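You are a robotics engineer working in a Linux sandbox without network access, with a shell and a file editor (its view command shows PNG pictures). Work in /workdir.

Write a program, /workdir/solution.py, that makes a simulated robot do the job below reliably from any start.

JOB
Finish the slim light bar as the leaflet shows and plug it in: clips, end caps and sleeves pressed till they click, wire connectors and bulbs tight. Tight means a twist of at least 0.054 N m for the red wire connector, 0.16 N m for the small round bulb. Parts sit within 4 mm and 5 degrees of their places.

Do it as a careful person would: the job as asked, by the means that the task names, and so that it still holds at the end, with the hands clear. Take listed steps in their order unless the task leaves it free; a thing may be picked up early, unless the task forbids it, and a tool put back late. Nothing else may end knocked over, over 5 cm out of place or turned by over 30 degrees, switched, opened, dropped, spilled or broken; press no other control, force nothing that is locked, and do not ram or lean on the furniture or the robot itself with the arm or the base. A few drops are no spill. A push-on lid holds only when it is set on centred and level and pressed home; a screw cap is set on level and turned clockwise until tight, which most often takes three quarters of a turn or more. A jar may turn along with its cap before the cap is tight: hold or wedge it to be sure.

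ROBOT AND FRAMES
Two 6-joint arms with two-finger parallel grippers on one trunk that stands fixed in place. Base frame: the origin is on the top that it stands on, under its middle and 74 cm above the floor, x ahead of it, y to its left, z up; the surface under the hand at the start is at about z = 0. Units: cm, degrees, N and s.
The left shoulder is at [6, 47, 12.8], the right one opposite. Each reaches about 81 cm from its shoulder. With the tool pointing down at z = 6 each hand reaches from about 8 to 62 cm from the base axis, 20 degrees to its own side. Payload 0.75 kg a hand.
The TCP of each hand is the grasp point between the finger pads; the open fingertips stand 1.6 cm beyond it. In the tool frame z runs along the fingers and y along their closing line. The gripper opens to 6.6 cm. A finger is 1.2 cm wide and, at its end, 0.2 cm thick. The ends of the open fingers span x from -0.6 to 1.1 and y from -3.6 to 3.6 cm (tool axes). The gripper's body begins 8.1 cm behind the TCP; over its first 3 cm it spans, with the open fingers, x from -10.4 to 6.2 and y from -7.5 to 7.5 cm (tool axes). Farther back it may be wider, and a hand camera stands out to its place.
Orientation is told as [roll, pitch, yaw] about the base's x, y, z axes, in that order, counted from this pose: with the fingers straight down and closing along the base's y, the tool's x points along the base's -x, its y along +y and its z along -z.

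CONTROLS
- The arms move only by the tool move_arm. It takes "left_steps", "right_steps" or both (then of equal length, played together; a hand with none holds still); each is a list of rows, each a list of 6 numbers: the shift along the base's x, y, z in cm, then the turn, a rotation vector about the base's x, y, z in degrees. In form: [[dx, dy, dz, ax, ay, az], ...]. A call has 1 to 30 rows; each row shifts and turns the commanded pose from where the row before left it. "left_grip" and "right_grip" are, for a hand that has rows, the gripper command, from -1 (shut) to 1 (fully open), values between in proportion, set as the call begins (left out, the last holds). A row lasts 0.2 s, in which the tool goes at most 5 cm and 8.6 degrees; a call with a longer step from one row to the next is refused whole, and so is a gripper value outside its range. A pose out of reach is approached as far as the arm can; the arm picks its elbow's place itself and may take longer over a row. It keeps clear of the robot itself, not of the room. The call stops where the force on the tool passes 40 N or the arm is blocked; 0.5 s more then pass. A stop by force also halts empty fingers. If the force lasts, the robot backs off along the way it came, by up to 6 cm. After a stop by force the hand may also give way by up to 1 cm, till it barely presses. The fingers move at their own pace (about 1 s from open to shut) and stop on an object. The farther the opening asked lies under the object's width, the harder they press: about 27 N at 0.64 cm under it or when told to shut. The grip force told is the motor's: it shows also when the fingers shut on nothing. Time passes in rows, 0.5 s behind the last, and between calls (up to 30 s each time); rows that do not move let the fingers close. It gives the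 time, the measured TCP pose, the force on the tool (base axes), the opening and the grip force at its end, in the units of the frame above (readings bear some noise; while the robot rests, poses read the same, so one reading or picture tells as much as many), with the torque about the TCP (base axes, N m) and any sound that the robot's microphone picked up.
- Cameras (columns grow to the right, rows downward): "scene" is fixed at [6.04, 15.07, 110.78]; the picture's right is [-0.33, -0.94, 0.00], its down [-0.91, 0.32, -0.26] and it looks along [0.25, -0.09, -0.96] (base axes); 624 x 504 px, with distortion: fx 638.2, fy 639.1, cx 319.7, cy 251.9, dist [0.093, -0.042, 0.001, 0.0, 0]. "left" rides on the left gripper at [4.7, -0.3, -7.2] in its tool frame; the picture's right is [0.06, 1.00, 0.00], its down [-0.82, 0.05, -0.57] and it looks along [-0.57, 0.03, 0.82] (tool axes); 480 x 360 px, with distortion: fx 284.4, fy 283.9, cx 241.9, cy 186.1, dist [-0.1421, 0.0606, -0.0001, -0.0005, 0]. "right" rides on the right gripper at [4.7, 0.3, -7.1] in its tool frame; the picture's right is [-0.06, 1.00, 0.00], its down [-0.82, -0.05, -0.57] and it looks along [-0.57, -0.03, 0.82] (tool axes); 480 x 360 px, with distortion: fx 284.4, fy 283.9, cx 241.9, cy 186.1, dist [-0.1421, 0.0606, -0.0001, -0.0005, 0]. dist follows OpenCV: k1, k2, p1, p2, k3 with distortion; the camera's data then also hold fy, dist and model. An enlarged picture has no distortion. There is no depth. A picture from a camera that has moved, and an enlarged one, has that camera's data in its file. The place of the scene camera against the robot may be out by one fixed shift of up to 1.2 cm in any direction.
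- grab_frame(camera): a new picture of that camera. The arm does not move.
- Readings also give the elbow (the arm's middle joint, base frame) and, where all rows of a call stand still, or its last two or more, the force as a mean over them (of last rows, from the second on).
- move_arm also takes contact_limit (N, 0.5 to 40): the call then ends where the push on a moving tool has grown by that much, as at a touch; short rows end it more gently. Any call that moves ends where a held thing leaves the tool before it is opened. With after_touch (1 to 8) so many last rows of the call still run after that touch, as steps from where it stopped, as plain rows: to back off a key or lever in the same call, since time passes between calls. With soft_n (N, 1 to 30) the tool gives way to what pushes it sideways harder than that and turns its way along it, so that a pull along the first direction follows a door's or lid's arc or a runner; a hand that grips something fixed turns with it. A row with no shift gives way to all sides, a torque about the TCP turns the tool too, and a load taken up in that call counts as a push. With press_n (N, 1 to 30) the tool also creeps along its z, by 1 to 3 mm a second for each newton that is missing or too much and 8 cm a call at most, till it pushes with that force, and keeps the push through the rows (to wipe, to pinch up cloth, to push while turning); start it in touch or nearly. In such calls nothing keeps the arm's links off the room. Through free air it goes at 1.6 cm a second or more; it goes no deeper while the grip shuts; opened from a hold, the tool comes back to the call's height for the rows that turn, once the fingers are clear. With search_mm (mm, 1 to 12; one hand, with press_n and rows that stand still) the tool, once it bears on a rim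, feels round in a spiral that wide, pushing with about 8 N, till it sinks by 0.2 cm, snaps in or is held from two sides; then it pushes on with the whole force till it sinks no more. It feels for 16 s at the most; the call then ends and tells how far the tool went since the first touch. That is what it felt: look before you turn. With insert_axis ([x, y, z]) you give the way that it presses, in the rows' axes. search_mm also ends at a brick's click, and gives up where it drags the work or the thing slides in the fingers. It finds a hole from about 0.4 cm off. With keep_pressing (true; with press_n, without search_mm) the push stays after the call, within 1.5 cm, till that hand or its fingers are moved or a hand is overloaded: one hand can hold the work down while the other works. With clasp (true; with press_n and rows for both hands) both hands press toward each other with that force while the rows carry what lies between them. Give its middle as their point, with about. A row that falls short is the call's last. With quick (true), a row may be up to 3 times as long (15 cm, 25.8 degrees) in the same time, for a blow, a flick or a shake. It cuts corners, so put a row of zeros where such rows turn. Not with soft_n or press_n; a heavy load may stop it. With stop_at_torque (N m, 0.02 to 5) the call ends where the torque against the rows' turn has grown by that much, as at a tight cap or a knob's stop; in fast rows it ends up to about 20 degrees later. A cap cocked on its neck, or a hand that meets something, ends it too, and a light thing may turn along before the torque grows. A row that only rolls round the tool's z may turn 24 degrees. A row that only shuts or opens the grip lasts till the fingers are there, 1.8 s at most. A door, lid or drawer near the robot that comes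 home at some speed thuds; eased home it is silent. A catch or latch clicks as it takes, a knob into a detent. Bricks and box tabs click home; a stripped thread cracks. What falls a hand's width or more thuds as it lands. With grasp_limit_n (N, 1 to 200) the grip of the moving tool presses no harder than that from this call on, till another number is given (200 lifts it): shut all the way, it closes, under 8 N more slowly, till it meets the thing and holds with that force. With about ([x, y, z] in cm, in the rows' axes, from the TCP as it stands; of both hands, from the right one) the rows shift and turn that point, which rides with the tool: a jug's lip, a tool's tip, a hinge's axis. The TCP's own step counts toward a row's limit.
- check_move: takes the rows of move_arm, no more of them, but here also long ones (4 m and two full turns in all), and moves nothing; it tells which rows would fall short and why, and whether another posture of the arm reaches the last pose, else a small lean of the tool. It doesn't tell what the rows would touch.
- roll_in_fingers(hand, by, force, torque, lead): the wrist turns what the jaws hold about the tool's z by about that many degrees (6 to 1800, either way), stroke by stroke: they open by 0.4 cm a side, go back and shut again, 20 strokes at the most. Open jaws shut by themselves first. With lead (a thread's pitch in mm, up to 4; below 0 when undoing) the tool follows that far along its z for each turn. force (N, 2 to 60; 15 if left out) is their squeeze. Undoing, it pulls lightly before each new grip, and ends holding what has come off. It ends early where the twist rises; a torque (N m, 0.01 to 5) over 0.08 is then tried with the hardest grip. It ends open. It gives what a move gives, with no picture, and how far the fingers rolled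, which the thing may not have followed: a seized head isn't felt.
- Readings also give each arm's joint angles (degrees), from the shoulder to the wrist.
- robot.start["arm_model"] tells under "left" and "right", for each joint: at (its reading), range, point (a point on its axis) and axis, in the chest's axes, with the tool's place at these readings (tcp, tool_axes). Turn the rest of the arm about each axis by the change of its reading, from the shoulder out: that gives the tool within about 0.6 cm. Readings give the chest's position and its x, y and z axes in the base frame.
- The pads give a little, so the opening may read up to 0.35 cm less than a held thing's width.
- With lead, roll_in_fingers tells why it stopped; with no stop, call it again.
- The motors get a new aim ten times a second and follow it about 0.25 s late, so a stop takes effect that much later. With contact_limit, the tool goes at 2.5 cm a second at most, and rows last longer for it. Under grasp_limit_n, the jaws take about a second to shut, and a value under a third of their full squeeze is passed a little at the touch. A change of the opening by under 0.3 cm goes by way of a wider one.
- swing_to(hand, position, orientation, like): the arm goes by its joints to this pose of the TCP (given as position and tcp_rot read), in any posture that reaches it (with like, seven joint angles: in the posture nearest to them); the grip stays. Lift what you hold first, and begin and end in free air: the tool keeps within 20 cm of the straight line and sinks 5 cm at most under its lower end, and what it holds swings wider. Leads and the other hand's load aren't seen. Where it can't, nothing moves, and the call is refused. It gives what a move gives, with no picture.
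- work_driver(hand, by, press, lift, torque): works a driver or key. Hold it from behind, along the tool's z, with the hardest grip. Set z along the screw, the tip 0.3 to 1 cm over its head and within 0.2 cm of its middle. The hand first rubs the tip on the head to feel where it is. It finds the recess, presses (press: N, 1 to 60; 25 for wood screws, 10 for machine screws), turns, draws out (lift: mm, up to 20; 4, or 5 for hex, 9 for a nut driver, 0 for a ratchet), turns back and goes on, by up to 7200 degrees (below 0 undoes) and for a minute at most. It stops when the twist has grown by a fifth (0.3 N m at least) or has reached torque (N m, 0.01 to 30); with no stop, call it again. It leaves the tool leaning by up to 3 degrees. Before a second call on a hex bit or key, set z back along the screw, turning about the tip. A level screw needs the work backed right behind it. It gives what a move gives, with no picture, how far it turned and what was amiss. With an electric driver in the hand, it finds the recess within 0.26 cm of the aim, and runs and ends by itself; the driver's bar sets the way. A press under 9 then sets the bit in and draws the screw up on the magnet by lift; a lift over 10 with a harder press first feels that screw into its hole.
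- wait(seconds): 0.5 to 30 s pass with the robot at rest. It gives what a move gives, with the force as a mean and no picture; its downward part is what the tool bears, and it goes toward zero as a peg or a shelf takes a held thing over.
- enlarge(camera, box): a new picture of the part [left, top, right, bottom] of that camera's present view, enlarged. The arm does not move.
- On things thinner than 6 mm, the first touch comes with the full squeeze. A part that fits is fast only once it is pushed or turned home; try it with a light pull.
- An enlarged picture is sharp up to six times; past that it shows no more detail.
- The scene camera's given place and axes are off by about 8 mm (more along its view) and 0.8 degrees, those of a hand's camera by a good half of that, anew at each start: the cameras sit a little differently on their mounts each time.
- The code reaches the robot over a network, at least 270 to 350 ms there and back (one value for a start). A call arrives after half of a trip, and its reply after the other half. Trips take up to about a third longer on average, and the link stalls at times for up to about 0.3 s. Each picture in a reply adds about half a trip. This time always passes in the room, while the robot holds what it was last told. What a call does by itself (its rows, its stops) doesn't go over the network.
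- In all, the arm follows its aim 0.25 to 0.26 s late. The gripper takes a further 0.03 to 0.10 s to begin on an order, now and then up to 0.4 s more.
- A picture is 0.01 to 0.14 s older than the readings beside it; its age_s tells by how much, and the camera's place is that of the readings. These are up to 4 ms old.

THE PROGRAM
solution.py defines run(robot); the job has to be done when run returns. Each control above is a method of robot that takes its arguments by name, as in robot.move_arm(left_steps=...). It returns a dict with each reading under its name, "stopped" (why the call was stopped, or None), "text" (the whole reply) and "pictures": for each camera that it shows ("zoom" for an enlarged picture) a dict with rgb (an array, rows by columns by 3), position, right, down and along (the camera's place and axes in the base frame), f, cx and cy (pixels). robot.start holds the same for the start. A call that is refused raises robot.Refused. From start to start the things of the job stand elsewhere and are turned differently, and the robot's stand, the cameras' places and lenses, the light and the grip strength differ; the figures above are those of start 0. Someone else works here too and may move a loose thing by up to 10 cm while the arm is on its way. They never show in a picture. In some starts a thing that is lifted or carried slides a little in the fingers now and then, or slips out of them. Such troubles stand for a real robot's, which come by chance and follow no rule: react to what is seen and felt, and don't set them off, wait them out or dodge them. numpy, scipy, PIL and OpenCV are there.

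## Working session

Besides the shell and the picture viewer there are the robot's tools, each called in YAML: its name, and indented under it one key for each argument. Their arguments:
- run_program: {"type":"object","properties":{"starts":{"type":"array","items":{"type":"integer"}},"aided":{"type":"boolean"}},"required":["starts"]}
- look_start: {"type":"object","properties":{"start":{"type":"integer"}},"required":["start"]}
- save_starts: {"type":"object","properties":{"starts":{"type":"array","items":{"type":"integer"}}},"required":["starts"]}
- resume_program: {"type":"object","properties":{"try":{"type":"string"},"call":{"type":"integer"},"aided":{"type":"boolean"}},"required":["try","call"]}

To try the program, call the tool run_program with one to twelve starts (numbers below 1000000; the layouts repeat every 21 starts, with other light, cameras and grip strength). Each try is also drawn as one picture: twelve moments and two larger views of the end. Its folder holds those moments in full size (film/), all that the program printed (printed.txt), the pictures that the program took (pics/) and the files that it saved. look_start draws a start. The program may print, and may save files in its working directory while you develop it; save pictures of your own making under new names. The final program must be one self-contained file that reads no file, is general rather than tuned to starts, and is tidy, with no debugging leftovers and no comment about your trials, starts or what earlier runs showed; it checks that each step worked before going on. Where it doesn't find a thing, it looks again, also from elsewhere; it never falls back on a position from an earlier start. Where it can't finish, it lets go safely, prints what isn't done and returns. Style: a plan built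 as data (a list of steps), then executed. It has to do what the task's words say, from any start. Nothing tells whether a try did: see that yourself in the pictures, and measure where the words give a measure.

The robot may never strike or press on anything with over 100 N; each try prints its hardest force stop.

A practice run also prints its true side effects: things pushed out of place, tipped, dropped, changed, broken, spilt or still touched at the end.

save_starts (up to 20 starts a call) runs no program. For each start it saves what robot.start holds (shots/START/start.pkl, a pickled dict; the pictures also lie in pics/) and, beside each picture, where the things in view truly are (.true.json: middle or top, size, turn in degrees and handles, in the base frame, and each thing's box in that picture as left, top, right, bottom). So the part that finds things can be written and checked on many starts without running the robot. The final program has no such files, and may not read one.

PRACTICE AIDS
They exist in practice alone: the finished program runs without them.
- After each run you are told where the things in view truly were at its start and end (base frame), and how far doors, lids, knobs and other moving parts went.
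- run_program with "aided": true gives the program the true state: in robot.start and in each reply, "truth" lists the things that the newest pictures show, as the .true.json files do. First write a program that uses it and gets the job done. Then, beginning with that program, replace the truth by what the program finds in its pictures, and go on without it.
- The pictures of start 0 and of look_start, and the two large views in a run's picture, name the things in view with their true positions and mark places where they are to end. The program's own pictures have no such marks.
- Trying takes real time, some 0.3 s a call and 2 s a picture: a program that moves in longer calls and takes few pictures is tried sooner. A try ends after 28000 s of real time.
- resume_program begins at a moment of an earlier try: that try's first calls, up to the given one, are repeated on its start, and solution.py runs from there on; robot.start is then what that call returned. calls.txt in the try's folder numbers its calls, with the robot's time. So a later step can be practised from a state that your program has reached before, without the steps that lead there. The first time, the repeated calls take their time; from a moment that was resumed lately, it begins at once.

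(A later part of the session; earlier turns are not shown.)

run_program:
  starts: [3,4,9,1]
  aided: true

```text
start 3: the program ran to its end; ended at 1573 s after 708 calls; force stops 0; side effects: none; picture: runs/036_start3/film.png
truly, at the start (base frame, cm): brass cover middle [25.8, 8.5, 2.7], turned -90.0 degrees; yellow cord clip middle [28.6, 53.3, 1.0], turned -31.0 degrees; red wire connector middle [26.6, 47.6, 1.2], turned -62.0 degrees; black end cap middle [36.4, 39.5, 2.7], turned 103.0 degrees; yellow cord clip middle [30.3, 36.0, 1.9], turned -90.0 degrees; red wire connector middle [15.0, 20.9, 1.2], turned 117.0 degrees; brass sleeve middle [45.8, 3.1, 2.0], turned -90.0 degrees; small round bulb middle [45.8, 35.6, 4.9], turned -90.0 degrees; brass sleeve middle [45.8, -5.2, 2.0], turned -90.0 degrees; small round bulb middle [54.9, 36.3, 4.0], turned -164.0 degrees; brass sleeve middle [45.8, -13.5, 2.0], turned -90.0 degrees; small round bulb middle [15.1, 27.9, 4.0], turned 49.0 degrees; brass sleeve middle [45.2, -24.8, 2.0], turned -24.0 degrees; small round bulb middle [45.8, 10.7, 4.9], turned -90.0 degrees; light bar plug middle [23.6, -22.9, 1.7], turned 180.0 degrees; light bar cord middle [29.2, -24.4, 1.6]
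truly, at the end (base frame, cm): brass cover middle [35.6, 8.6, 3.9], turned -90.0 degrees; black end cap middle [35.7, 32.8, 4.1], turned 90.0 degrees; black end cap middle [35.6, -15.5, 4.1], turned -90.0 degrees; brass sleeve middle [35.7, 25.9, 6.9], turned 135.0 degrees; small round bulb middle [35.7, -8.6, 9.4], turned -141.0 degrees; brass sleeve middle [35.7, 14.4, 6.9], turned -76.0 degrees; small round bulb middle [35.7, 14.4, 9.4], turned 161.0 degrees; brass sleeve middle [35.7, -8.6, 6.9], turned -75.0 degrees; small round bulb middle [35.7, 25.9, 9.4], turned 89.0 degrees; brass sleeve middle [35.7, 2.9, 6.9], turned 5.0 degrees; small round bulb middle [35.7, 2.9, 9.4], turned -112.0 degrees; light bar plug middle [36.0, -23.2, 6.1], turned 90.0 degrees; yellow t-shirt middle [30.0, -47.8, 3.5], its own corners (two of the hem, then the upper outer ends) [[27.3, -43.6, 0.1], [31.0, -47.6, 0.1], [27.3, -59.1, 0.1], [26.4, -50.8, 0.1]], the middle of its top edge [27.9, -51.0, 5.8], 16% lying open; light bar cord middle [34.5, -23.3, 7.3]; white link lead middle [24.8, -72.5, 0.3]; blue link lead middle [34.8, -70.0, 0.2]

start 4: the program ran to its end; ended at 2174 s after 976 calls; force stops 1, the hardest at 40 N; side effects: none; picture: runs/036_start4/film.png
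truly, at the start (base frame, cm): brass cover middle [25.8, -1.5, 2.7], turned -90.0 degrees; yellow cord clip middle [16.2, 32.8, 1.0], turned -11.0 degrees; red wire connector middle [8.6, 14.9, 1.2], turned -116.0 degrees; black end cap middle [36.5, 44.4, 1.8], turned -88.0 degrees; yellow cord clip middle [33.6, 33.8, 1.9], turned -152.0 degrees; black end cap middle [52.0, -42.5, 1.8], turned -86.0 degrees; brass sleeve middle [47.8, -6.8, 2.0], turned -3.0 degrees; small round bulb middle [45.8, 25.6, 4.9], turned -90.0 degrees; brass sleeve middle [45.8, -15.2, 2.0], turned -90.0 degrees; small round bulb middle [60.9, 38.5, 4.0], turned 52.0 degrees; brass sleeve middle [45.8, -23.5, 2.0], turned -90.0 degrees; small round bulb middle [63.8, 23.1, 4.0], turned 41.0 degrees; brass sleeve middle [45.8, -31.8, 2.0], turned -90.0 degrees; small round bulb middle [45.4, 13.7, 4.9], turned 159.0 degrees; light bar plug middle [23.6, -32.9, 1.7], turned 180.0 degrees; slim light bar middle [35.8, -5.9, 4.4], turned -90.0 degrees
truly, at the end (base frame, cm): brass cover middle [35.6, -1.5, 3.9], turned -90.0 degrees; black end cap middle [35.6, 22.7, 4.1], turned -90.0 degrees; black end cap middle [35.6, -25.6, 4.1], turned -90.0 degrees; brass sleeve middle [35.6, 4.3, 6.9], turned 10.0 degrees; small round bulb middle [35.6, -18.7, 9.4], turned -171.0 degrees; brass sleeve middle [35.6, 15.8, 6.9], turned -30.0 degrees; small round bulb middle [35.6, 4.3, 9.4], turned 13.0 degrees; brass sleeve middle [35.6, -7.2, 6.9], turned -63.0 degrees; small round bulb middle [35.6, 15.8, 9.4], turned 18.0 degrees; brass sleeve middle [35.6, -18.7, 6.9], turned -60.0 degrees; small round bulb middle [35.6, -7.2, 9.4], turned 136.0 degrees; light bar plug middle [23.6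, -32.9, 1.7], turned -180.0 degrees; yellow t-shirt middle [30.0, -57.8, 3.5], its own corners (two of the hem, then the upper outer ends) [[27.3, -53.6, 0.1], [31.0, -57.6, 0.1], [27.3, -69.1, 0.1], [26.4, -60.8, 0.1]], the middle of its top edge [27.9, -61.0, 5.8], 16% lying open; light bar cord middle [29.1, -34.4, 1.6]; blue link lead middle [34.8, -80.0, 0.2]
not done 15 the fingers missed the plug

start 9: the program ran to its end; ended at 2253 s after 1020 calls; force stops 0; side effects: none; picture: runs/036_start9/film.png
truly, at the start (base frame, cm): brass cover middle [25.8, -1.5, 2.7], turned -90.0 degrees; yellow cord clip middle [13.6, 32.9, 1.0], turned 14.0 degrees; red wire connector middle [19.5, 28.9, 1.2], turned -91.0 degrees; black end cap middle [44.5, 37.6, 0.8], turned -55.0 degrees; yellow cord clip middle [30.3, 26.0, 1.9], turned -90.0 degrees; red wire connector middle [27.6, 30.9, 2.1], turned 127.0 degrees; black end cap middle [45.9, -44.8, 1.2], turned 45.0 degrees; brass sleeve middle [45.8, -6.9, 2.0], turned -90.0 degrees; small round bulb middle [49.9, 24.7, 4.9], turned 163.0 degrees; brass sleeve middle [43.9, -14.1, 2.0], turned -166.0 degrees; small round bulb middle [35.3, 33.1, 4.9], turned -7.0 degrees; brass sleeve middle [46.4, -24.4, 2.0], turned 115.0 degrees; small round bulb middle [47.2, 13.7, 4.9], turned 60.0 degrees; brass sleeve middle [45.8, -31.8, 2.0], turned -90.0 degrees; small round bulb middle [45.8, 0.7, 4.9], turned -90.0 degrees; light bar plug middle [23.6, -32.9, 1.7], turned 180.0 degrees
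truly, at the end (base frame, cm): brass cover middle [35.7, -1.6, 3.9], turned -90.0 degrees; yellow cord clip middle [35.7, -22.7, 3.3], turned 90.0 degrees; black end cap middle [35.7, 22.6, 4.1], turned 90.0 degrees; black end cap middle [45.7, -45.1, 0.8], turned 46.0 degrees; brass sleeve middle [35.7, -18.8, 6.9], turned -105.0 degrees; small round bulb middle [35.7, -7.3, 9.4], turned 130.0 degrees; brass sleeve middle [35.7, -7.3, 6.9], turned -151.0 degrees; small round bulb middle [35.7, 15.7, 9.4], turned -41.0 degrees; brass sleeve middle [35.7, 15.7, 6.9], turned 175.0 degrees; small round bulb middle [35.7, 4.2, 9.4], turned 38.0 degrees; brass sleeve middle [35.7, 4.2, 6.9], turned -56.0 degrees; small round bulb middle [35.7, -18.8, 9.4], turned -82.0 degrees; yellow t-shirt middle [29.7, -57.9, 3.4], its own corners (two of the hem, then the upper outer ends) [[27.3, -53.6, 0.1], [31.0, -57.6, 0.1], [27.3, -69.3, 0.1], [26.4, -60.8, 0.1]], the middle of its top edge [25.8, -61.8, 4.6], 17% lying open; white link lead middle [24.8, -82.5, 0.3]; blue link lead middle [34.8, -80.0, 0.2]
not done 5 the end cap is not where it was

start 1: the program ran to its end; ended at 2029 s after 944 calls; force stops 1, the hardest at 40 N; side effects: none; picture: runs/036_start1/film.png
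truly, at the start (base frame, cm): brass cover middle [22.0, 0.2, 2.7], turned -89.0 degrees; yellow cord clip middle [17.0, 28.1, 1.9], turned -55.0 degrees; red wire connector middle [3.5, 34.0, 1.2], turned -35.0 degrees; black end cap middle [39.2, 33.7, 1.8], turned -32.0 degrees; yellow cord clip middle [29.0, 26.7, 1.9], turned 134.0 degrees; red wire connector middle [38.4, 1.1, 2.1], turned 79.0 degrees; black end cap middle [43.2, -50.5, 0.8], turned -92.0 degrees; brass sleeve middle [40.8, -11.9, 2.0], turned -90.0 degrees; small round bulb middle [53.4, 22.1, 4.0], turned -179.0 degrees; brass sleeve middle [40.8, -20.2, 2.0], turned -90.0 degrees; small round bulb middle [38.5, 24.5, 4.9], turned -117.0 degrees; brass sleeve middle [40.8, -28.5, 2.0], turned -90.0 degrees; small round bulb middle [44.6, 4.6, 4.9], turned -70.0 degrees; brass sleeve middle [40.8, -36.8, 2.0], turned -90.0 degrees; small round bulb middle [40.8, -4.3, 4.9], turned -90.0 degrees; light bar plug middle [18.6, -37.9, 1.7], turned 180.0 degrees
truly, at the end (base frame, cm): brass cover middle [30.8, -6.6, 3.9], turned -90.0 degrees; black end cap middle [30.7, 17.5, 4.1], turned -90.0 degrees; black end cap middle [30.7, -30.8, 4.1], turned 91.0 degrees; brass sleeve middle [30.7, -23.9, 6.9], turned -105.0 degrees; small round bulb middle [30.7, -0.9, 9.4], turned 146.0 degrees; brass sleeve middle [30.7, -0.9, 6.9], turned -75.0 degrees; small round bulb middle [30.7, 10.6, 9.4], turned -125.0 degrees; brass sleeve middle [30.7, -12.4, 6.9], turned -75.0 degrees; small round bulb middle [30.7, -12.4, 9.4], turned -59.0 degrees; brass sleeve middle [30.7, 10.6, 6.9], turned 135.0 degrees; small round bulb middle [30.7, -23.9, 9.4], turned -93.0 degrees; light bar plug middle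 [18.6, -37.9, 1.7], turned -180.0 degrees; light bar cord middle [24.2, -39.5, 1.6]; yellow t-shirt middle [25.0, -62.8, 3.5], its own corners (two of the hem, then the upper outer ends) [[22.4, -58.6, 0.1], [26.1, -62.6, 0.1], [22.3, -74.1, 0.1], [21.4, -65.8, 0.1]], the middle of its top edge [22.9, -66.0, 5.8], 16% lying open; slim light bar middle [30.7, -11.0, 4.4], turned -90.0 degrees; blue link lead middle [29.8, -85.0, 0.2]
not done 0 the clip did not go home
not done 15 no way was found to bring the plug to its place
```

```bash
cd /workdir/dev; for r in ../runs/036_*; do echo $r; grep -E "STEP|TROUBLE|route|END|seek|>>|gauge" $r/log.txt | grep -v "'heard': 'snap'" | cut -c1-130; done | head -150
```

```text
../runs/036_start1
27 66s STEP 0 clip [0.   0.   2.33] real 131
27 66s route clip [-1.82 33.09  1.96] L10d(3)
47 137s       >> move_arm {'heard': 'pop'}
48 139s TROUBLE the clip sprang out again
50 143s route clip [ 0.02 -0.02  3.35] R0(1)
53 155s TROUBLE the clip is not where it was
61 175s seek there [-0.   -0.01  3.34] -6.979517647450483e-05
61 175s seek near [(array([-15.72,  37.72,   0.69]), np.float64(0.14))]
88 248s seek all [(array([  2.12, -55.64,   0.7 ]), np.float64(0.22)), (array([ -8.82, -48.73,   0.7 ]), np.float64(0.21)), (array
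88 248s route clip [-13.69  34.52   1.96] L10d(3)
142 353s TROUBLE the clip did not go home
154 377s route clip [-13.55  33.93   1.82] L10d(3)
205 461s TROUBLE the clip did not go home
217 486s route clip [-13.32  33.03   1.78] L10d(3)
251 546s       >> move_arm {'stopped': 'stopped in row 10 (left hand): the force on the tool passed its limit at 40 N (the reading
268 572s TROUBLE the clip did not go home
280 595s route clip [-13.16  32.87   1.79] L10d(3)
331 682s TROUBLE the clip did not go home
343 707s STEP 1 clip [  0.   -21.21   2.33] real 1016
343 707s route clip [-12.97  32.43   1.77] L0+R0(5)
361 743s route clip [-18.98   0.84   1.05] R0(1)
385 796s STEP 2 connector [ 0.  11.5  3.4] real 1111
385 796s route connector [-27.18  40.39   1.07] L15u(2)
415 867s    gauge 0.67/21/0.4 [ 0.01 -0.   -0.05 -0.03  0.03  0.  ] true-est [ 0.09 -0.1   0.05] yaw -23.0/-0.0 tilt 0.0/0.0
437 922s    gauge 0.85/33/0.3 [-0.    0.   -0.29  0.02 -0.05  0.  ] true-est [ 0.1  -0.1  -0.11] yaw -22.0/-0.0 tilt 0.0/0.1
437 922s STEP 3 connector [  0.  -11.5   3.4] real 1253
437 922s route connector [7.59 7.6  2.01] R15u(12)
464 985s    gauge 0.62/20/0.5 [-0.    0.   -0.03  0.01 -0.06  0.  ] true-est [ 0.1  -0.1   0.03] yaw 5.0/-0.0 tilt 0.0/0.1
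486 1039s    gauge 0.75/27/0.6 [-0.    0.01 -0.39 -0.06 -0.06 -0.  ] true-est [ 0.01 -0.11 -0.01] yaw -11.0/0.0 tilt 0.0/0.1
486 1039s STEP 4 end cap [ 0.   24.15  2.33] real 1389
486 1039s route end cap [ 8.39 40.02  1.85] L0(1)
511 1091s STEP 5 end cap [  0.   -24.15   2.33] real 1442
511 1091s route end cap [ 12.4  -44.09   0.77] R35u(11)
538 1149s STEP 6 cover [0.   0.   2.09] real 1498
538 1149s route cover [-8.78  6.67  2.7 ] R0(2)
575 1214s STEP 7 sleeve [ 0.   17.25  5.7 ] real 1572
575 1214s route sleeve [  9.95 -30.22   1.99] R20u(4)
605 1281s       >> move_arm {'heard': 'pop'}
606 1283s TROUBLE the sleeve sprang out again
608 1287s route sleeve [ 0.05 17.25  6.91] L0(0)
618 1322s       >> move_arm {'heard': 'pop'}
638 1354s STEP 8 sleeve [0.   5.75 5.7 ] real 1727
638 1354s route sleeve [  9.91 -13.73   2.01] R0(0)
667 1412s STEP 9 sleeve [ 0.   -5.75  5.7 ] real 1798
667 1412s route sleeve [  9.91 -22.     2.01] R0(0)
695 1463s STEP 10 sleeve [  0.   -17.25   5.7 ] real 1861
695 1463s route sleeve [ 9.97 -5.49  2.  ] R0(1)
721 1510s STEP 11 bulb [  0.   -17.25   6.2 ] real 1908
721 1510s route bulb [10.    2.23  5.49] R0(0)
749 1572s    gauge 0.80/32/1.0 [ 0.   -0.    0.03  0.11  0.11  0.  ] true-est [-0.01 -0.14 -0.07] yaw -90.0/0.0 tilt 0.0/0.2
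772 1627s    gauge 0.77/32/1.5 [ 0.01 -0.01 -0.75  0.32  0.37 -0.  ] true-est [-0.04 -0.12  0.  ] yaw -93.0/0.0 tilt 0.0/0.5
772 1627s STEP 12 bulb [ 0.   -5.75  6.2 ] real 2030
772 1627s route bulb [13.81 11.14  5.47] R25d(4)
802 1692s    gauge 0.71/28/0.8 [-0.01 -0.01 -0.25  0.28 -0.17 -0.  ] true-est [ 0.02 -0.12  0.21] yaw -70.0/-0.0 tilt 0.0/0.3
825 1747s    gauge 0.75/31/1.2 [-0.01 -0.01 -0.76  0.15 -0.24  0.  ] true-est [ 0.03 -0.13  0.02] yaw -59.0/-0.0 tilt 0.0/0.3
825 1747s STEP 13 bulb [0.   5.75 6.2 ] real 2188
825 1747s route bulb [22.65 28.58  4.55] L0(0)
857 1823s    gauge 0.81/33/1.1 [-0.01  0.    0.04 -0.08 -0.22  0.  ] true-est [ 0.02 -0.16 -0.08] yaw 151.0/0.0 tilt 0.0/0.2
881 1880s    gauge 0.71/30/1.2 [-0.01 -0.01 -0.73  0.2  -0.23 -0.  ] true-est [ 0.02 -0.13 -0.02] yaw 146.0/-0.0 tilt 0.0/0.3
881 1880s STEP 14 bulb [ 0.   17.25  6.2 ] real 2367
881 1880s route bulb [ 7.7  30.95  5.48] L0(0)
910 1941s    gauge 0.81/34/1.3 [-0.01 -0.01 -0.02  0.37 -0.2   0.  ] true-est [ 0.02 -0.11 -0.02] yaw -132.0/-0.0 tilt 0.0/0.4
941 2010s    gauge 0.83/37/1.5 [-0.02 -0.01 -0.69  0.33 -0.44  0.  ] true-est [-0.05 -0.11 -0.06] yaw -125.0/-0.0 tilt 0.0/0.5
941 2010s STEP 15 plug [  0.4  -31.82   3.48] real 2537
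941 2010s route plug [-12.15 -31.89   1.67] INF
941 2010s TROUBLE no way was found to bring the plug to its place
943 2016s route plug [-12.15 -31.89   1.67] INF
943 2016s TROUBLE no way was found to bring the plug to its place
943 2016s route plug [-12.15 -31.89   1.67] INF
943 2016s TROUBLE no way was found to bring the plug to its place
943 2016s route plug [-12.15 -31.89   1.67] INF
943 2016s TROUBLE no way was found to bring the plug to its place
943 2016s route plug [-12.15 -31.89   1.67] INF
943 2016s TROUBLE no way was found to bring the plug to its place
943 2016s route plug [-12.15 -31.89   1.67] INF
943 2016s TROUBLE no way was found to bring the plug to its place
944 2029s END real 2560
../runs/036_start3
27 65s STEP 0 clip [0.   0.   2.33] real 132
27 65s route clip [-7.2  44.75  1.05] L0(1)
50 142s STEP 1 clip [  0.   -21.21   2.33] real 209
50 142s route clip [-5.46 27.46  1.97] L0+R0(5)
68 179s route clip [-20.92  -7.14   1.05] R0(1)
91 229s STEP 2 connector [ 0.  11.5  3.4] real 316
91 229s route connector [-9.2  39.07  1.07] L0(0)
118 286s    gauge 0.66/20/0.7 [-0.01  0.    0.06  0.02 -0.01  0.  ] true-est [ 0.01 -0.   -0.06] yaw -128.0/-0.0 tilt 0.0/0.0
140 340s    gauge 0.85/30/0.4 [-0.   -0.   -0.34  0.01 -0.05  0.  ] true-est [ 0.    0.   -0.06] yaw -144.0/-0.0 tilt 0.0/0.1
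140 340s STEP 3 connector [  0.  -11.5   3.4] real 462
140 340s route connector [-20.76  12.35   1.07] L5u(2)
144 350s TROUBLE the connector is not where it was
152 365s seek there [-20.8   12.36   1.06] 0.8276245714321839
152 365s route connector [-20.8   12.36   1.06] L5u(2)
185 440s    gauge 0.62/19/1.0 [ 0.01 -0.02 -0.02  0.12  0.04  0.  ] true-est [-0.01  0.03  0.02] yaw -56.0/0.0 tilt 0.0/0.1
208 498s    gauge 0.76/24/0.7 [ 0.01 -0.01 -0.37  0.07  0.01 -0.  ] true-est [-0.01  0.02 -0.03] yaw -72.0/0.0 tilt 0.0/0.1
208 498s STEP 4 end cap [ 0.   24.15  2.33] real 647
208 498s route end cap [ 0.57 30.99  2.77] L0(0)
231 544s STEP 5 end cap [  0.   -24.15   2.33] real 701
231 544s route end cap [ 10.69 -44.56   1.86] R0(1)
254 590s STEP 6 cover [0.   0.   2.09] real 760
254 590s route cover [-9.96 -0.    2.71] L0(1)
290 660s STEP 7 sleeve [ 0.   17.25  5.7 ] real 865
290 660s route sleeve [10.02 -5.36  1.98] L10u(2)
320 732s STEP 8 sleeve [0.   5.75 5.7 ] real 967
320 732s route sleeve [ 10.01 -13.75   1.99] L25d(6)
344 785s STEP 9 sleeve [ 0.   -5.75  5.7 ] real 1035
344 785s route sleeve [  9.32 -33.37   2.  ] R10d(1)
371 840s STEP 10 sleeve [  0.   -17.25   5.7 ] real 1104
371 840s route sleeve [  9.97 -22.09   2.  ] R0(0)
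395 883s STEP 11 bulb [  0.   -17.25   6.2 ] real 1154
395 883s route bulb [ 9.99 27.13  5.47] L25d(4)
427 962s    gauge 0.87/35/1.0 [ 0.    0.    0.03 -0.05  0.06  0.  ] true-est [-0.01  0.04 -0.08] yaw -135.0/-0.0 tilt 0.0/0.1
472 1061s TROUBLE the bulb did not get tight
476 1068s    gauge 0.87/35/0.8 [ 0.    0.   -0.69 -0.01  0.06  0.  ] true-est [-0.11 -0.05 -0.06] yaw -141.0/-0.0 tilt 0.0/0.1
486 1086s    gauge 0.88/37/1.0 [ 0.01 -0.   -0.71  0.12  0.17  0.  ] true-est [-0.12 -0.04 -0.03] yaw -141.0/0.0 tilt 0.0/0.2
486 1086s STEP 12 bulb [ 0.   -5.75  6.2 ] real 1378
486 1086s route bulb [10.04  2.16  5.47] L0(0)
520 1160s    gauge 0.83/33/1.0 [ 0.   -0.01 -0.    0.14  0.01  0.  ] true-est [-0.   -0.04 -0.04] yaw -105.0/0.0 tilt 0.0/0.1
563 1252s    gauge 0.82/34/0.9 [-0.01 -0.   -0.67  0.07 -0.14 -0.  ] true-est [-0.09  0.06 -0.07] yaw -112.0/-0.0 tilt 0.0/0.2
563 1252s STEP 13 bulb [0.   5.75 6.2 ] real 1530
563 1252s route bulb [19.26 27.92  4.56] L0(0)
596 1321s    gauge 0.86/34/1.3 [-0.01  0.    0.03 -0.03 -0.38 -0.  ] true-est [-0.06  0.05 -0.07] yaw 166.0/0.0 tilt 0.0/0.4
619 1378s    gauge 0.71/29/1.3 [-0.01  0.01 -0.73 -0.2  -0.31 -0.  ] true-est [-0.07  0.03 -0.01] yaw 161.0/0.0 tilt 0.0/0.4
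619 1378s STEP 14 bulb [ 0.   17.25  6.2 ] real 1638
619 1378s route bulb [-20.65  19.39   4.56] L0(0)
651 1441s    gauge 0.82/32/1.4 [-0.01  0.01  0.08 -0.2  -0.27 -0.  ] true-est [-0.07  0.03 -0.13] yaw 79.0/0.0 tilt 0.0/0.3
674 1498s    gauge 0.70/29/1.2 [-0.    0.01 -0.81 -0.2  -0.    0.  ] true-est [-0.1   0.03  0.07] yaw 89.0/0.0 tilt 0.0/0.2
674 1498s STEP 15 plug [  0.4  -31.82   3.48] real 1788
674 1498s route plug [-12.13 -31.88   1.68] R30u(9)
708 1573s END real 1897
../runs/036_start4
27 66s STEP 0 clip [0.   0.   2.33] real 130
27 66s route clip [-19.51  34.22   1.04] L5u(2)
51 144s STEP 1 clip [  0.   -21.21   2.33] real 212
51 144s route clip [-2.29 35.44  1.91] L0+R0(6)
70 188s route clip [-21.08   3.51   1.05] R0(1)
93 239s STEP 2 connector [ 0.  11.5  3.4] real 325
93 239s route connector [14.15 40.21  1.07] L0(0)
118 294s    gauge 0.69/24/0.9 [ 0.01  0.    0.14 -0.05  0.03  0.  ] true-est [-0.01 -0.   -0.14] yaw 6.0/-0.0 tilt 0.0/0.1
140 348s    gauge 0.83/30/0.4 [-0.   -0.   -0.33  0.04 -0.08 -0.  ] true-est [ 0.    0.   -0.07] yaw 6.0/-0.0 tilt 0.0/0.1
140 348s STEP 3 connector [  0.  -11.5   3.4] real 466
140 348s route connector [-27.03  16.42   1.07] R15d(3)
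167 410s    gauge 0.68/21/0.7 [ 0.   -0.01  0.02  0.05 -0.03 -0.  ] true-est [-0.    0.01 -0.02] yaw -130.0/-0.0 tilt 0.0/0.1
189 465s    gauge 0.81/26/0.7 [ 0.01 -0.01 -0.39  0.06  0.01 -0.  ] true-est [-0.01  0.01 -0.01] yaw -129.0/0.0 tilt 0.0/0.1
189 465s STEP 4 end cap [ 0.   24.15  2.33] real 601
189 465s route end cap [ 0.64 45.89  1.84] L0(0)
216 516s STEP 5 end cap [  0.   -24.15   2.33] real 660
216 516s route end cap [ 16.27 -41.     1.82] R0(1)
241 566s STEP 6 cover [0.   0.   2.09] real 724
241 566s route cover [-9.98 -0.01  2.68] R0(1)
```

```bash
cd /workdir/dev; for r in ../runs/036_start4 ../runs/036_start9; do echo $r; grep -E "STEP|TROUBLE|route|END|seek|>>" $r/log.txt | grep -v "'heard': 'snap'" | cut -c1-140 | sed -n '12,200p' | awk '/STEP/{printf "\n%s %s %s %s", $1,$2,$4,$5; next} {$2=""; printf " | %s",$0}'; echo; done
```

```text
../runs/036_start4

216 516s 5 end | 216  route end cap [ 16.27 -41. 1.82] R0(1)
241 566s 6 cover | 241  route cover [-9.98 -0.01 2.68] R0(1) | 271  >> move_arm {'heard': 'pop'}
276 628s 7 sleeve | 276  route sleeve [ 9.95 -22.05 2.01] R0+L0(4) | 280  TROUBLE the sleeve is not where it was | 288  seek there [ 10. -22.13 2.03] 0.053895529783133486 | 288  seek near [(array([ 7.91, -19.15, 2.04]), np.float64(0.78))] | 288  route sleeve [ 9.94 -13.75 2. ] R0+L0(4) | 306  route sleeve [-12.13 1.85 2.01] L0(0)
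329 763s 8 sleeve | 329  route sleeve [11.97 -5.32 1.99] R10d(2)
366 838s 9 sleeve | 366  route sleeve [ 7.91 -19.15 2.04] R0(0) | 391  >> move_arm {'heard': 'pop'} | 392  TROUBLE the sleeve sprang out again | 394  route sleeve [-0.01 -5.75 6.83] R0(0) | 396  TROUBLE the sleeve is not where it was | 404  seek there [ 0.02 -5.77 6.79] 0.7656712411914064 | 404  route sleeve [ 0.02 -5.77 6.79] R0(0) | 406  TROUBLE the sleeve is not where it was | 414  seek there [ 0.01 -5.78 6.78] 0.7835798186323386 | 414  route sleeve [ 0.01 -5.78 6.78] R0(0) | 416  TROUBLE the sleeve is not where it was | 424  seek there [ 0.01 -5.77 6.77] 0.795955309633524 | 424  route sleeve [ 0.01 -5.77 6.77] R0(0) | 432  >> move_arm {'heard': 'pop'}
450 1008s 10 sleeve | 450  route sleeve [ 9.95 -30.3 2.01] R0(0)
474 1053s 11 bulb | 474  route bulb [ 9.94 27.08 5.48] L0+R0(4) | 493  route bulb [-12.01 1.99 5.49] R0(0)
549 1235s 12 bulb | 549  route bulb [ 9.6 15.17 5.47] L25d(4)
630 1410s 13 bulb | 630  route bulb [25.18 40.13 4.55] L0(0) | 702  TROUBLE the bulb did not get tight | 749  TROUBLE the bulb did not get tight
783 1700s 14 bulb | 783  route bulb [28.01 24.6 4.56] L20d(4)
852 1845s 15 plug | 852  route plug [-12.14 -31.89 1.67] R30u(11) | 861  TROUBLE the fingers missed the plug | 872  seek there [-12.15 -31.56 1.69] 0.0 | 872  seek near [(array([-4.23, 29.57, 1.65]), np.float64(0.31)), (array([-11.38, 34.99, 0.83]), np.float64(0.29)), (array([-13.33, | 900  seek all [(array([-12.15, -31.94, 1.67]), np.float64(0.61))] | 900  route plug [-12.15 -31.94 1.67] R30u(11) | 906  TROUBLE the plug is not where it was | 915  seek there [-12.12 -32. 1.67] 0.6475878084548627 | 915  route plug [-12.12 -32. 1.67] R30u(11) | 918  TROUBLE the plug is not where it was | 927  seek there [-12.12 -31.94 1.65] 0.66983303524593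 | 927  route plug [-12.12 -31.94 1.65] R30u(11) | 938  TROUBLE the fingers missed the plug | 947  seek there [-12.1 -31.9 1.6] 0.6046550214570474 | 947  route plug [-12.1 -31.9 1.6] R30u(11) | 955  TROUBLE the fingers missed the plug | 964  seek there [-12.12 -31.91 1.58] 0.6184466136959021 | 964  route plug [-12.12 -31.91 1.58] R55u(12) | 972  TROUBLE the fingers missed the plug | 976  END real 2528
../runs/036_start9
 | 209  route end cap [ 8.64 39.19 0.86] L35u(12)
238 575s 5 end | 238  route end cap [ 10.14 -43.49 0.89] R50u(15) | 242  TROUBLE the end cap is not where it was | 251  seek there [ 10.07 -43.47 1.1 ] 0.7029041304787316 | 251  route end cap [ 10.07 -43.47 1.1 ] R50u(14) | 254  TROUBLE the end cap is not where it was | 263  seek there [ 10.03 -43.48 1.22] 0.6942695085820147 | 263  route end cap [ 10.03 -43.48 1.22] R50u(14) | 266  TROUBLE the end cap is not where it was | 275  seek there [ 10.08 -43.45 1.13] 0.7084469327760188 | 275  route end cap [ 10.08 -43.45 1.13] R50u(14) | 278  TROUBLE the end cap is not where it was | 287  seek there [ 10.08 -43.47 1.16] 0.7069111548572493 | 287  route end cap [ 10.08 -43.47 1.16] R50u(14) | 290  TROUBLE the end cap is not where it was | 299  seek there [ 10.07 -43.47 1.14] 0.7007073273573453 | 299  route end cap [ 10.07 -43.47 1.14] R50u(14) | 302  TROUBLE the end cap is not where it was
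304 786s 6 cover | 304  route cover [-9.97 -0.01 2.68] R0(1)
339 854s 7 sleeve | 339  route sleeve [ 10.53 -22.95 2.01] R0+L0(4) | 357  route sleeve [-11.8 1.95 2.01] L0(0)
382 963s 8 sleeve | 382  route sleeve [ 9.93 -30.25 2. ] R10d(2) | 414  >> move_arm {'heard': 'pop'} | 415  TROUBLE the sleeve sprang out again | 417  route sleeve [0.01 5.74 6.9 ] L0(0)
452 1107s 9 sleeve | 452  route sleeve [ 8.02 -12.67 2.01] R0(0)
477 1159s 10 sleeve | 477  route sleeve [ 9.92 -5.44 2. ] R0(1)
501 1206s 11 bulb | 501  route bulb [10.02 2.2 5.49] R20d(3) | 572  TROUBLE the bulb did not get tight | 617  TROUBLE the bulb did not get tight | 666  TROUBLE the bulb did not get tight
681 1554s 12 bulb | 681  route bulb [14.07 26.21 5.48] L25d(4) | 721  >> move_arm {'stopped': 'stopped in row 7 (right hand): the held thing left the tool; the commanded pose is now the measured | 721  TROUBLE the arm was stopped: stopped in row 7 (right hand): the held thing left the tool; the commanded pose is now the measured o | 794  TROUBLE the bulb did not get tight
829 1844s 13 bulb | 829  route bulb [11.42 15.17 5.47] L0(0) | 907  TROUBLE the bulb did not get tight
930 2051s 14 bulb | 930  route bulb [-0.6 34.62 5.47] L0(0)
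983 2170s 15 plug | 983  route plug [-12.15 -31.86 1.68] R60u(13) | 1020  END real 2956
```

View /workdir/runs/036_start3/film.png

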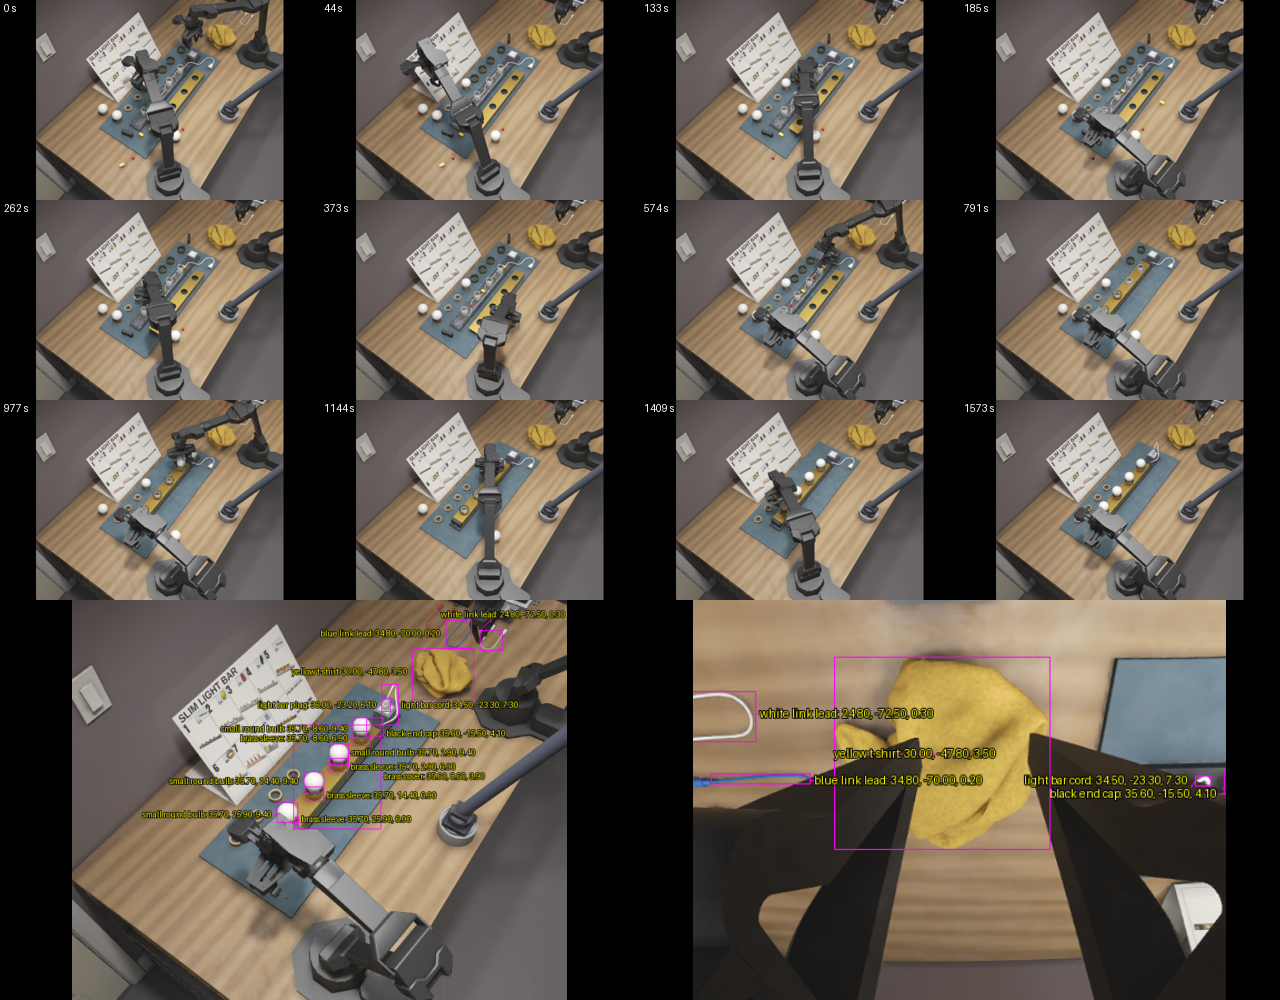

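```bash
cd /workdir/dev; L() { awk -v a=$2 -v b=$3 '$1>=a && $1<=b' ../runs/036_start$1/log.txt | grep -v -E "  bar |follow" | cut -c1-175; echo; }; L 1 41 53; L 1 598 620; L 4 386 394; L 4 428 434; L 9 408 428; L 4 268 273
```

```text
41 127s    feel 0.71/55/0.4 [ 0.01  0.01 -0.03 -0.12  0.12 -0.2 ] true-est [0.03 0.02 0.05] yaw 90.0/180.0 tilt 1.0/0.1
43 130s    feel 0.71/55/0.1 [-0.01 -0.    0.01 -0.03 -0.17 -0.1 ] true-est [0.01 0.04 0.04] yaw 90.0/-179.8 tilt 1.0/0.2
43 130s poised [-0.01  0.06  0.58 -0.16 -0.05  0.23] [-64.41  46.02  52.22  -4.39  70.41  24.87]
44 133s push 0 [ 0.03 -0.07  0.18 -0.26 -0.14 -0.05] [  9.  -17.2   1.7] False
45 133s    feel 0.79/62/0.3 [ 0.01  0.01 -0.   -0.07  0.58 -0.09] true-est [-0.03  0.04  0.04] yaw 90.0/-179.9 tilt 1.0/0.4
45 133s felt [ 0.04 -0.04  0.18  0.41 -0.17  0.06]
46 136s       >> move_arm {'heard': 'snap'}
46 136s push 0 [ 0.02 -0.03 -0.03 -0.1   0.02  0.11] [  9.4 -20.   -1.9] True
47 137s       >> move_arm {'heard': 'pop'}
48 139s TROUBLE the clip sprang out again
50 143s route clip [ 0.02 -0.02  3.35] R0(1)
53 155s    sight -0.00 [-0.01  0.   -0.01 -0.04 -0.03  0.21] true-est [-0.01  0.02  0.06] yaw 90.0/0.3 tilt 0.0/0.1
53 155s TROUBLE the clip is not where it was

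598 1270s push 0 [-0.01 -0.02  0.97  0.35 -0.07 -0.04] [ 0.1  0.8 -0.2] False
599 1270s    feel 0.82/39/0.3 [ 0.03  0.    0.01 -0.05  0.51 -0.03] true-est [ 0.01 -0.12  0.02] yaw 135.0/-135.1 tilt 2.0/0.7
599 1270s felt [-0.   -0.02  0.98  0.63 -0.4  -0.07]
600 1273s push 0 [ 0.   -0.02  0.8   0.2  -0.15 -0.22] [-1.4 -3.6 -1.7] False
601 1273s    feel 0.80/38/0.3 [ 0.01 -0.    0.01  0.02  0.5   0.01] true-est [-0.02 -0.14  0.02] yaw 135.0/-135.2 tilt 2.0/0.8
601 1273s felt [ 0.03  0.    0.79  0.58 -0.47 -0.18]
602 1276s push 0 [-0.01 -0.01  0.62  0.07 -0.14 -0.14] [-0.3  2.  -0.2] False
603 1276s    feel 0.83/40/0.1 [ 0.02 -0.    0.    0.    0.22 -0.01] true-est [-0.02 -0.15 -0.05] yaw 135.0/-135.2 tilt 1.0/0.4
603 1276s felt [ 0.02  0.    0.65  0.25 -0.3  -0.22]
604 1280s       >> move_arm {'heard': 'snap'}
604 1280s push 4 [ 0.06 -0.    0.12  0.11 -0.28  0.26] [ 0.5  0.9 -6.2] True
605 1281s       >> move_arm {'heard': 'pop'}
606 1283s TROUBLE the sleeve sprang out again
608 1287s route sleeve [ 0.05 17.25  6.91] L0(0)
612 1309s    sight 0.62 [-0.04  0.02 -0.03 -0.11 -0.02 -0.  ] true-est [-0.01 -0.16 -0.08] yaw 135.0/-59.7 tilt 0.0/0.3
614 1312s    sight 0.83 [-0.01 -0.04 -0.09  0.04  0.    0.  ] true-est [ 0.   -0.12  0.01] yaw 135.0/-59.7 tilt 0.0/0.3
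617 1320s       >> move_arm {'heard': 'snap'}
617 1320s    gripped 4.85 31.8 [ 0.01 -0.01 -0.02  0.01 -0.07  0.14]
618 1322s       >> move_arm {'heard': 'pop'}
619 1322s    feel narrow 0.78 wide 0.78 [-0.05  0.    0.01 -0.21  0.39 -0.04]
619 1322s    feel 0.78/92/0.6 [-0.05  0.    0.01 -0.15  0.36 -0.01] true-est [ 0.06 -0.11  0.11] yaw 135.0/-59.9 tilt 0.0/0.4
619 1322s poise 0.0 [  0.    17.25   5.7    0.     0.   -60.  ]

386 877s push 0 [-0.06  0.02  0.73 -0.05 -0.08 -0.12] [-5.2 -7.  -4.2] False
387 877s    feel 0.80/90/0.4 [ 0.    0.01  0.03 -0.33  0.1   0.  ] true-est [-0.06  0.04 -0.01] yaw -63.0/59.8 tilt 0.0/0.2
387 877s felt [-0.05  0.01  0.71  0.04  0.2  -0.19]
388 880s push 0 [-0.04  0.01  0.28  0.11 -0.07 -0.18] [ 1.   0.  -1.6] False
389 880s    feel 0.80/90/0.2 [ 0.    0.    0.01 -0.16  0.02 -0.01] true-est [-0.07  0.04  0.02] yaw -63.0/59.9 tilt 1.0/0.2
389 880s felt [-0.03  0.01  0.28  0.14  0.08 -0.12]
390 883s       >> move_arm {'heard': 'snap'}
390 883s push 0 [-0.01  0.    0.03  0.09 -0.   -0.01] [-5.1 -7.9 -8.6] True
391 885s       >> move_arm {'heard': 'pop'}
392 887s TROUBLE the sleeve sprang out again
394 892s route sleeve [-0.01 -5.75  6.83] R0(0)

428 968s    sight 0.82 [-0.02  0.02  0.05 -0.    0.13 -0.  ] true-est [-0.02  0.08  0.01] yaw -63.0/60.0 tilt 0.0/0.1
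431 976s       >> move_arm {'heard': 'snap'}
431 976s    gripped 4.82 33.1 [ 0.08  0.16 -0.06 -0.05  0.   -0.06]
432 978s       >> move_arm {'heard': 'pop'}
433 978s    feel narrow 0.85 wide 0.85 [-0.01  0.01 -0.08 -0.42  0.21 -0.07]
433 978s    feel 0.85/96/0.8 [-0.01  0.01 -0.08 -0.36  0.21 -0.02] true-est [-0.08  0.    0.05] yaw -63.0/60.0 tilt 0.0/0.3
433 978s poise 0.0 [ 0.   -5.75  5.7   0.    0.   60.  ]

408 1017s    feel 0.64/76/0.4 [ 0.01 -0.    0.01  0.2   0.58 -0.04] true-est [ 0.02 -0.03  0.02] yaw -60.0/45.1 tilt 1.0/0.5
408 1017s felt [-0.02 -0.03  0.18 -0.45  0.12  0.13]
409 1020s push 4 [ 0.01  0.01  0.33  0.11 -0.17 -0.43] [ -9.  -16.8  -5. ] False
410 1020s    feel 0.67/80/0.3 [ 0.   -0.   -0.02  0.08  0.48 -0.02] true-est [ 0.01  0.03 -0.01] yaw -60.0/44.6 tilt 1.0/0.3
410 1020s felt [-0.01  0.02  0.41 -0.26  0.2  -0.39]
411 1024s push 9 [-0.06 -0.02  0.48  0.38 -0.29 -0.25] [ -7.6 -13.8  -5.2] False
412 1024s    feel 0.67/79/0.4 [-0.02  0.01  0.03 -0.17 -0.44  0.03] true-est [ 0.02 -0.01 -0.02] yaw -60.0/44.7 tilt 1.0/1.0
412 1024s felt [-0.01 -0.02  0.43  0.8  -0.51 -0.28]
413 1028s       >> move_arm {'heard': 'snap'}
413 1028s push 14 [ 0.01 -0.01  0.1  -0.33  0.19 -0.15] [ -9.4 -17.6  -7.1] True
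414 1029s       >> move_arm {'heard': 'pop'}
415 1032s TROUBLE the sleeve sprang out again
417 1035s route sleeve [0.01 5.74 6.9 ] L0(0)
420 1049s    sight 0.87 [-0.02  0.01  0.01 -0.03 -0.07  0.  ] true-est [ 0.   -0.05  0.09] yaw -58.0/-45.2 tilt 0.0/0.4
422 1053s    sight 0.87 [-0.   -0.    0.05  0.17 -0.02 -0.  ] true-est [ 0.   -0.05  0.04] yaw -58.0/-45.2 tilt 0.0/0.2
425 1060s    gripped 4.82 32.6 [-0.06  0.12  0.14 -0.12 -0.04  0.33]
427 1063s    feel narrow 0.80 wide 0.80 [ 0.03 -0.01 -0.06  0.33 -0.17  0.02]
427 1063s    feel 0.80/94/0.7 [ 0.04 -0.01 -0.07  0.26  0.86  0.01] true-est [-0.09 -0.04  0.06] yaw -57.0/-45.3 tilt 1.0/0.9
427 1063s poise 0.0 [  0.     5.75   5.7    0.     0.   -45.  ]

268 614s    feel 0.92/143/0.2 [ 0.   -0.01  0.    0.2   0.01  0.01] true-est [-0.06  0.02 -0.02] yaw -90.0/0.2 tilt 1.0/0.6
268 614s felt [-0.02 -0.01  1.93  0.24 -0.56  0.17]
269 617s push 3 [-0.13 -0.17  1.05 -0.26  0.25  0.39] [15.2 24.2 -0.8] False
270 617s    feel 0.93/141/0.0 [-0.   -0.    0.    0.04  0.    0.01] true-est [-0.01  0.08  0.03] yaw -90.0/0.4 tilt 0.0/0.4
270 617s felt [-0.09 -0.19  1.08 -0.27  0.24  0.36]
271 620s       >> move_arm {'heard': 'pop'}
271 620s push 3 [-0.05 -0.17  0.24 -0.47  0.14  0.08] [-3.1 -5.6 -8.5] False
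272 620s    feel 0.92/139/0.2 [-0.01  0.   -0.   -0.05 -0.33  0.01] true-est [-0.07  0.05  0.04] yaw -90.0/0.2 tilt 0.0/0.2
272 620s felt [-0.04 -0.16  0.27 -0.09  0.22  0.18]
273 624s push 3 [-0.02 -0.04  0.18  0.11  0.02  0.18] [ 4.9  7.9 -4.8] False
```

```bash
cd /workdir/dev; L() { awk -v a=$2 -v b=$3 '$1>=a && $1<=b' ../runs/036_start$1/log.txt | grep -v -E "  bar |follow" | sed 's/true-est.*yaw/yaw/' | cut -c1-95; echo; }; L 3 436 486; L 9 536 560; L 9 712 722; L 1 760 772;  L 4 668 690
```

```text
437 989s grip 5.05 7.1 [-0.01  0.   -0.07] yaw -73.0/-60.0 tilt 0.0/0.0
439 998s    twist 600 0.076 4.98 [-0.    0.   -0.31] yaw -12.0/-60.0 tilt 0.0/0.0
443 1008s grip 5.08 7.7 [0.03 0.01 0.18] yaw -13.0/-60.0 tilt 0.0/0.0
444 1012s    twist 715 0.104 5.08 [-0.02 -0.04 -0.08] yaw -126.0/-60.0 tilt 0.0/0.0
445 1013s    twist 727 0.166 5.06 [-0.   -0.05 -0.19] yaw -134.0/-60.0 tilt 0.0/0.0
446 1015s    twist 739 0.217 4.9 [-0.05 -0.04 -0.45] yaw -136.0/-60.0 tilt 0.0/0.0
450 1023s grip 5.07 7.6 [ 0.02  0.   -0.  ] yaw -136.0/-60.0 tilt 0.0/0.0
451 1024s    twist 751 0.231 5.06 [-0.05 -0.03 -0.13] yaw -139.0/-60.0 tilt 0.0/0.0
452 1026s    twist 763 0.037 4.93 [-0.13 -0.01 -0.39] yaw -140.0/-60.0 tilt 0.0/0.0
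453 1028s    twist 775 0.202 4.9 [-0.25  0.01 -0.55] yaw -140.0/-60.0 tilt 0.0/0.0
457 1035s grip 5.11 7.3 [-0.05 -0.04  0.14] yaw -140.0/-60.0 tilt 0.0/0.0
458 1036s    twist 787 0.196 5.08 [-0.11 -0.03 -0.21] yaw -140.0/-60.0 tilt 0.0/0.0
459 1038s    twist 799 0.153 4.91 [-0.14 -0.03 -0.51] yaw -140.0/-60.0 tilt 0.0/0.0
463 1045s grip 5.06 7.6 [-0.   -0.01 -0.07] yaw -140.0/-60.0 tilt 0.0/0.0
464 1046s    twist 811 0.154 5.01 [-0.01 -0.03 -0.29] yaw -140.0/-60.0 tilt 0.0/0.0
465 1048s    twist 823 0.14 4.94 [-0.09 -0.02 -0.48] yaw -140.0/-60.0 tilt 0.0/0.0
466 1050s    twist 835 0.243 4.88 [-0.22  0.02 -0.6 ] yaw -141.0/-60.0 tilt 0.0/0.0
470 1057s grip 5.08 7.4 [0.09 0.02 0.01] yaw -141.0/-60.0 tilt 0.0/0.0
471 1058s    twist 847 0.145 4.98 [-0.   -0.02 -0.37] yaw -141.0/-60.0 tilt 0.0/0.0
472 1061s    twist 859 0.154 4.84 [-0.12 -0.04 -0.6 ] yaw -141.0/-60.0 tilt 0.0/0.0
472 1061s TROUBLE the bulb did not get tight
476 1068s    gauge 0.87/35/0.8 [ 0.    0.   -0.69 -0.01  0.06  0.  ] yaw -141.0/-0.0 tilt 0.0/0
480 1077s grip 5.08 7.3 [0.05 0.01 0.08] yaw -141.0/-60.0 tilt 0.0/0.0
481 1078s    twist 698 0.265 5.08 [-0.03 -0.01 -0.06] yaw -141.0/-60.0 tilt 0.0/0.0
482 1080s    twist 710 0.165 5.04 [-0.05 -0.   -0.25] yaw -141.0/-60.0 tilt 0.0/0.0
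483 1082s    twist 722 0.226 4.97 [-0.11  0.01 -0.4 ] yaw -141.0/-60.0 tilt 0.0/0.0
486 1086s    gauge 0.88/37/1.0 [ 0.01 -0.   -0.71  0.12  0.17  0.  ] yaw -141.0/0.0 tilt 0.0/0.
486 1086s checkpoint 12 call 486
486 1086s STEP 12 bulb [ 0.   -5.75  6.2 ] real 1378
486 1086s route bulb [10.04  2.16  5.47] L0(0)

539 1298s grip 5.06 8.2 [0.19 0.01 0.04] yaw -27.0/45.0 tilt 0.0/0.0
541 1308s    twist 600 -0.002 4.89 [-0.01  0.03 -0.4 ] yaw 36.0/45.0 tilt 0.0/0.0
545 1318s grip 5.07 8.3 [-0.02 -0.06  0.15] yaw 36.0/45.0 tilt 0.0/0.0
546 1322s    twist 715 0.169 5.04 [-0.03 -0.05 -0.18] yaw -74.0/45.0 tilt 0.0/0.0
547 1323s    twist 727 0.171 4.98 [-0.06 -0.12 -0.33] yaw -74.0/45.0 tilt 0.0/0.0
548 1324s    twist 739 0.14 4.87 [-0.09 -0.17 -0.53] yaw -75.0/45.0 tilt 0.0/0.0
552 1332s grip 5.09 7.8 [ 0.1  -0.02  0.3 ] yaw -75.0/45.0 tilt 0.0/0.0
553 1333s    twist 751 0.12 5.03 [ 0.03 -0.06 -0.12] yaw -75.0/45.0 tilt 0.0/0.0
554 1335s    twist 763 0.11 4.88 [-0.16 -0.04 -0.47] yaw -76.0/45.0 tilt 0.0/0.0
558 1342s grip 5.05 7.8 [ 0.01 -0.03  0.05] yaw -76.0/45.0 tilt 0.0/0.0
559 1343s    twist 775 0.111 4.92 [-0.13 -0.03 -0.4 ] yaw -76.0/45.0 tilt 0.0/0.0
560 1345s    twist 787 0.131 4.8 [-0.19 -0.03 -0.66] yaw -76.0/45.0 tilt 0.0/0.0

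714 1640s grip 4.97 7.4 [-0.02  0.06 -0.17] yaw 133.0/-60.0 tilt 1.0/0.0
716 1650s    twist 300 0.06 4.76 [-0.03 -0.01 -0.77] yaw -162.0/-60.0 tilt 0.0/0.0
720 1658s grip 5.09 8.2 [ 0.03 -0.02  0.27] yaw -162.0/-60.0 tilt 0.0/0.0
721 1661s       >> move_arm {'stopped': 'stopped in row 7 (right hand): the held thing left the
721 1661s TROUBLE the arm was stopped: stopped in row 7 (right hand): the held thing left the t

761 1607s    twist 600 -0.032 4.97 [-0.05 -0.06 -0.24] yaw 33.0/45.0 tilt 0.0/0.0
765 1616s grip 5.05 7.5 [-0.02 -0.03 -0.09] yaw 33.0/45.0 tilt 0.0/0.0
766 1619s    twist 715 0.093 5.04 [-0.03 -0.02 -0.14] yaw -81.0/45.0 tilt 0.0/0.0
767 1621s    twist 727 0.209 5.05 [-0.03 -0.03 -0.15] yaw -91.0/45.0 tilt 0.0/0.0
768 1622s    twist 739 0.306 5.04 [-0.06 -0.07 -0.19] yaw -93.0/45.0 tilt 0.0/0.0
769 1624s    twist 751 0.256 5.0 [-0.12 -0.1  -0.2 ] yaw -94.0/45.0 tilt 0.0/0.0
772 1627s    gauge 0.77/32/1.5 [ 0.01 -0.01 -0.75  0.32  0.37 -0.  ] yaw -93.0/0.0 tilt 0.0/0.5
772 1627s checkpoint 12 call 772
772 1627s STEP 12 bulb [ 0.   -5.75  6.2 ] real 2030
772 1627s route bulb [13.81 11.14  5.47] R25d(4)

668 1504s grip 5.01 7.5 [-0.    0.02 -0.22] yaw 69.0/-60.0 tilt 0.0/0.0
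670 1513s    twist 600 0.083 4.82 [-0.03 -0.02 -0.56] yaw 132.0/-60.0 tilt 0.0/0.0
674 1521s grip 5.12 7.8 [-0.03 -0.01  0.28] yaw 131.0/-60.0 tilt 0.0/0.0
675 1525s    twist 715 0.257 5.12 [-0.01 -0.01  0.13] yaw 21.0/-60.0 tilt 0.0/0.0
676 1526s    twist 727 0.257 5.12 [-0.05 -0.01 -0.05] yaw 18.0/-60.0 tilt 0.0/0.0
677 1528s    twist 739 0.016 4.93 [-0.12  0.07 -0.57] yaw 18.0/-60.0 tilt 0.0/0.0
681 1535s grip 5.08 8.5 [-0.03  0.01  0.08] yaw 18.0/-60.0 tilt 0.0/0.0
682 1537s    twist 751 0.155 5.05 [-0.    0.03 -0.18] yaw 17.0/-60.0 tilt 0.0/0.0
683 1538s    twist 763 0.185 4.91 [-0.01  0.05 -0.45] yaw 17.0/-60.0 tilt 0.0/0.0
687 1544s grip 5.06 7.8 [-0.01  0.01  0.  ] yaw 17.0/-60.0 tilt 0.0/0.0
688 1546s    twist 775 0.236 5.06 [-0.02  0.11 -0.16] yaw 17.0/-60.0 tilt 0.0/0.0
689 1548s    twist 787 0.091 4.92 [ 0.05  0.18 -0.57] yaw 17.0/-60.0 tilt 0.0/0.0
690 1549s    twist 799 0.121 4.84 [ 0.08  0.21 -0.73] yaw 17.0/-60.0 tilt 0.0/0.0
```

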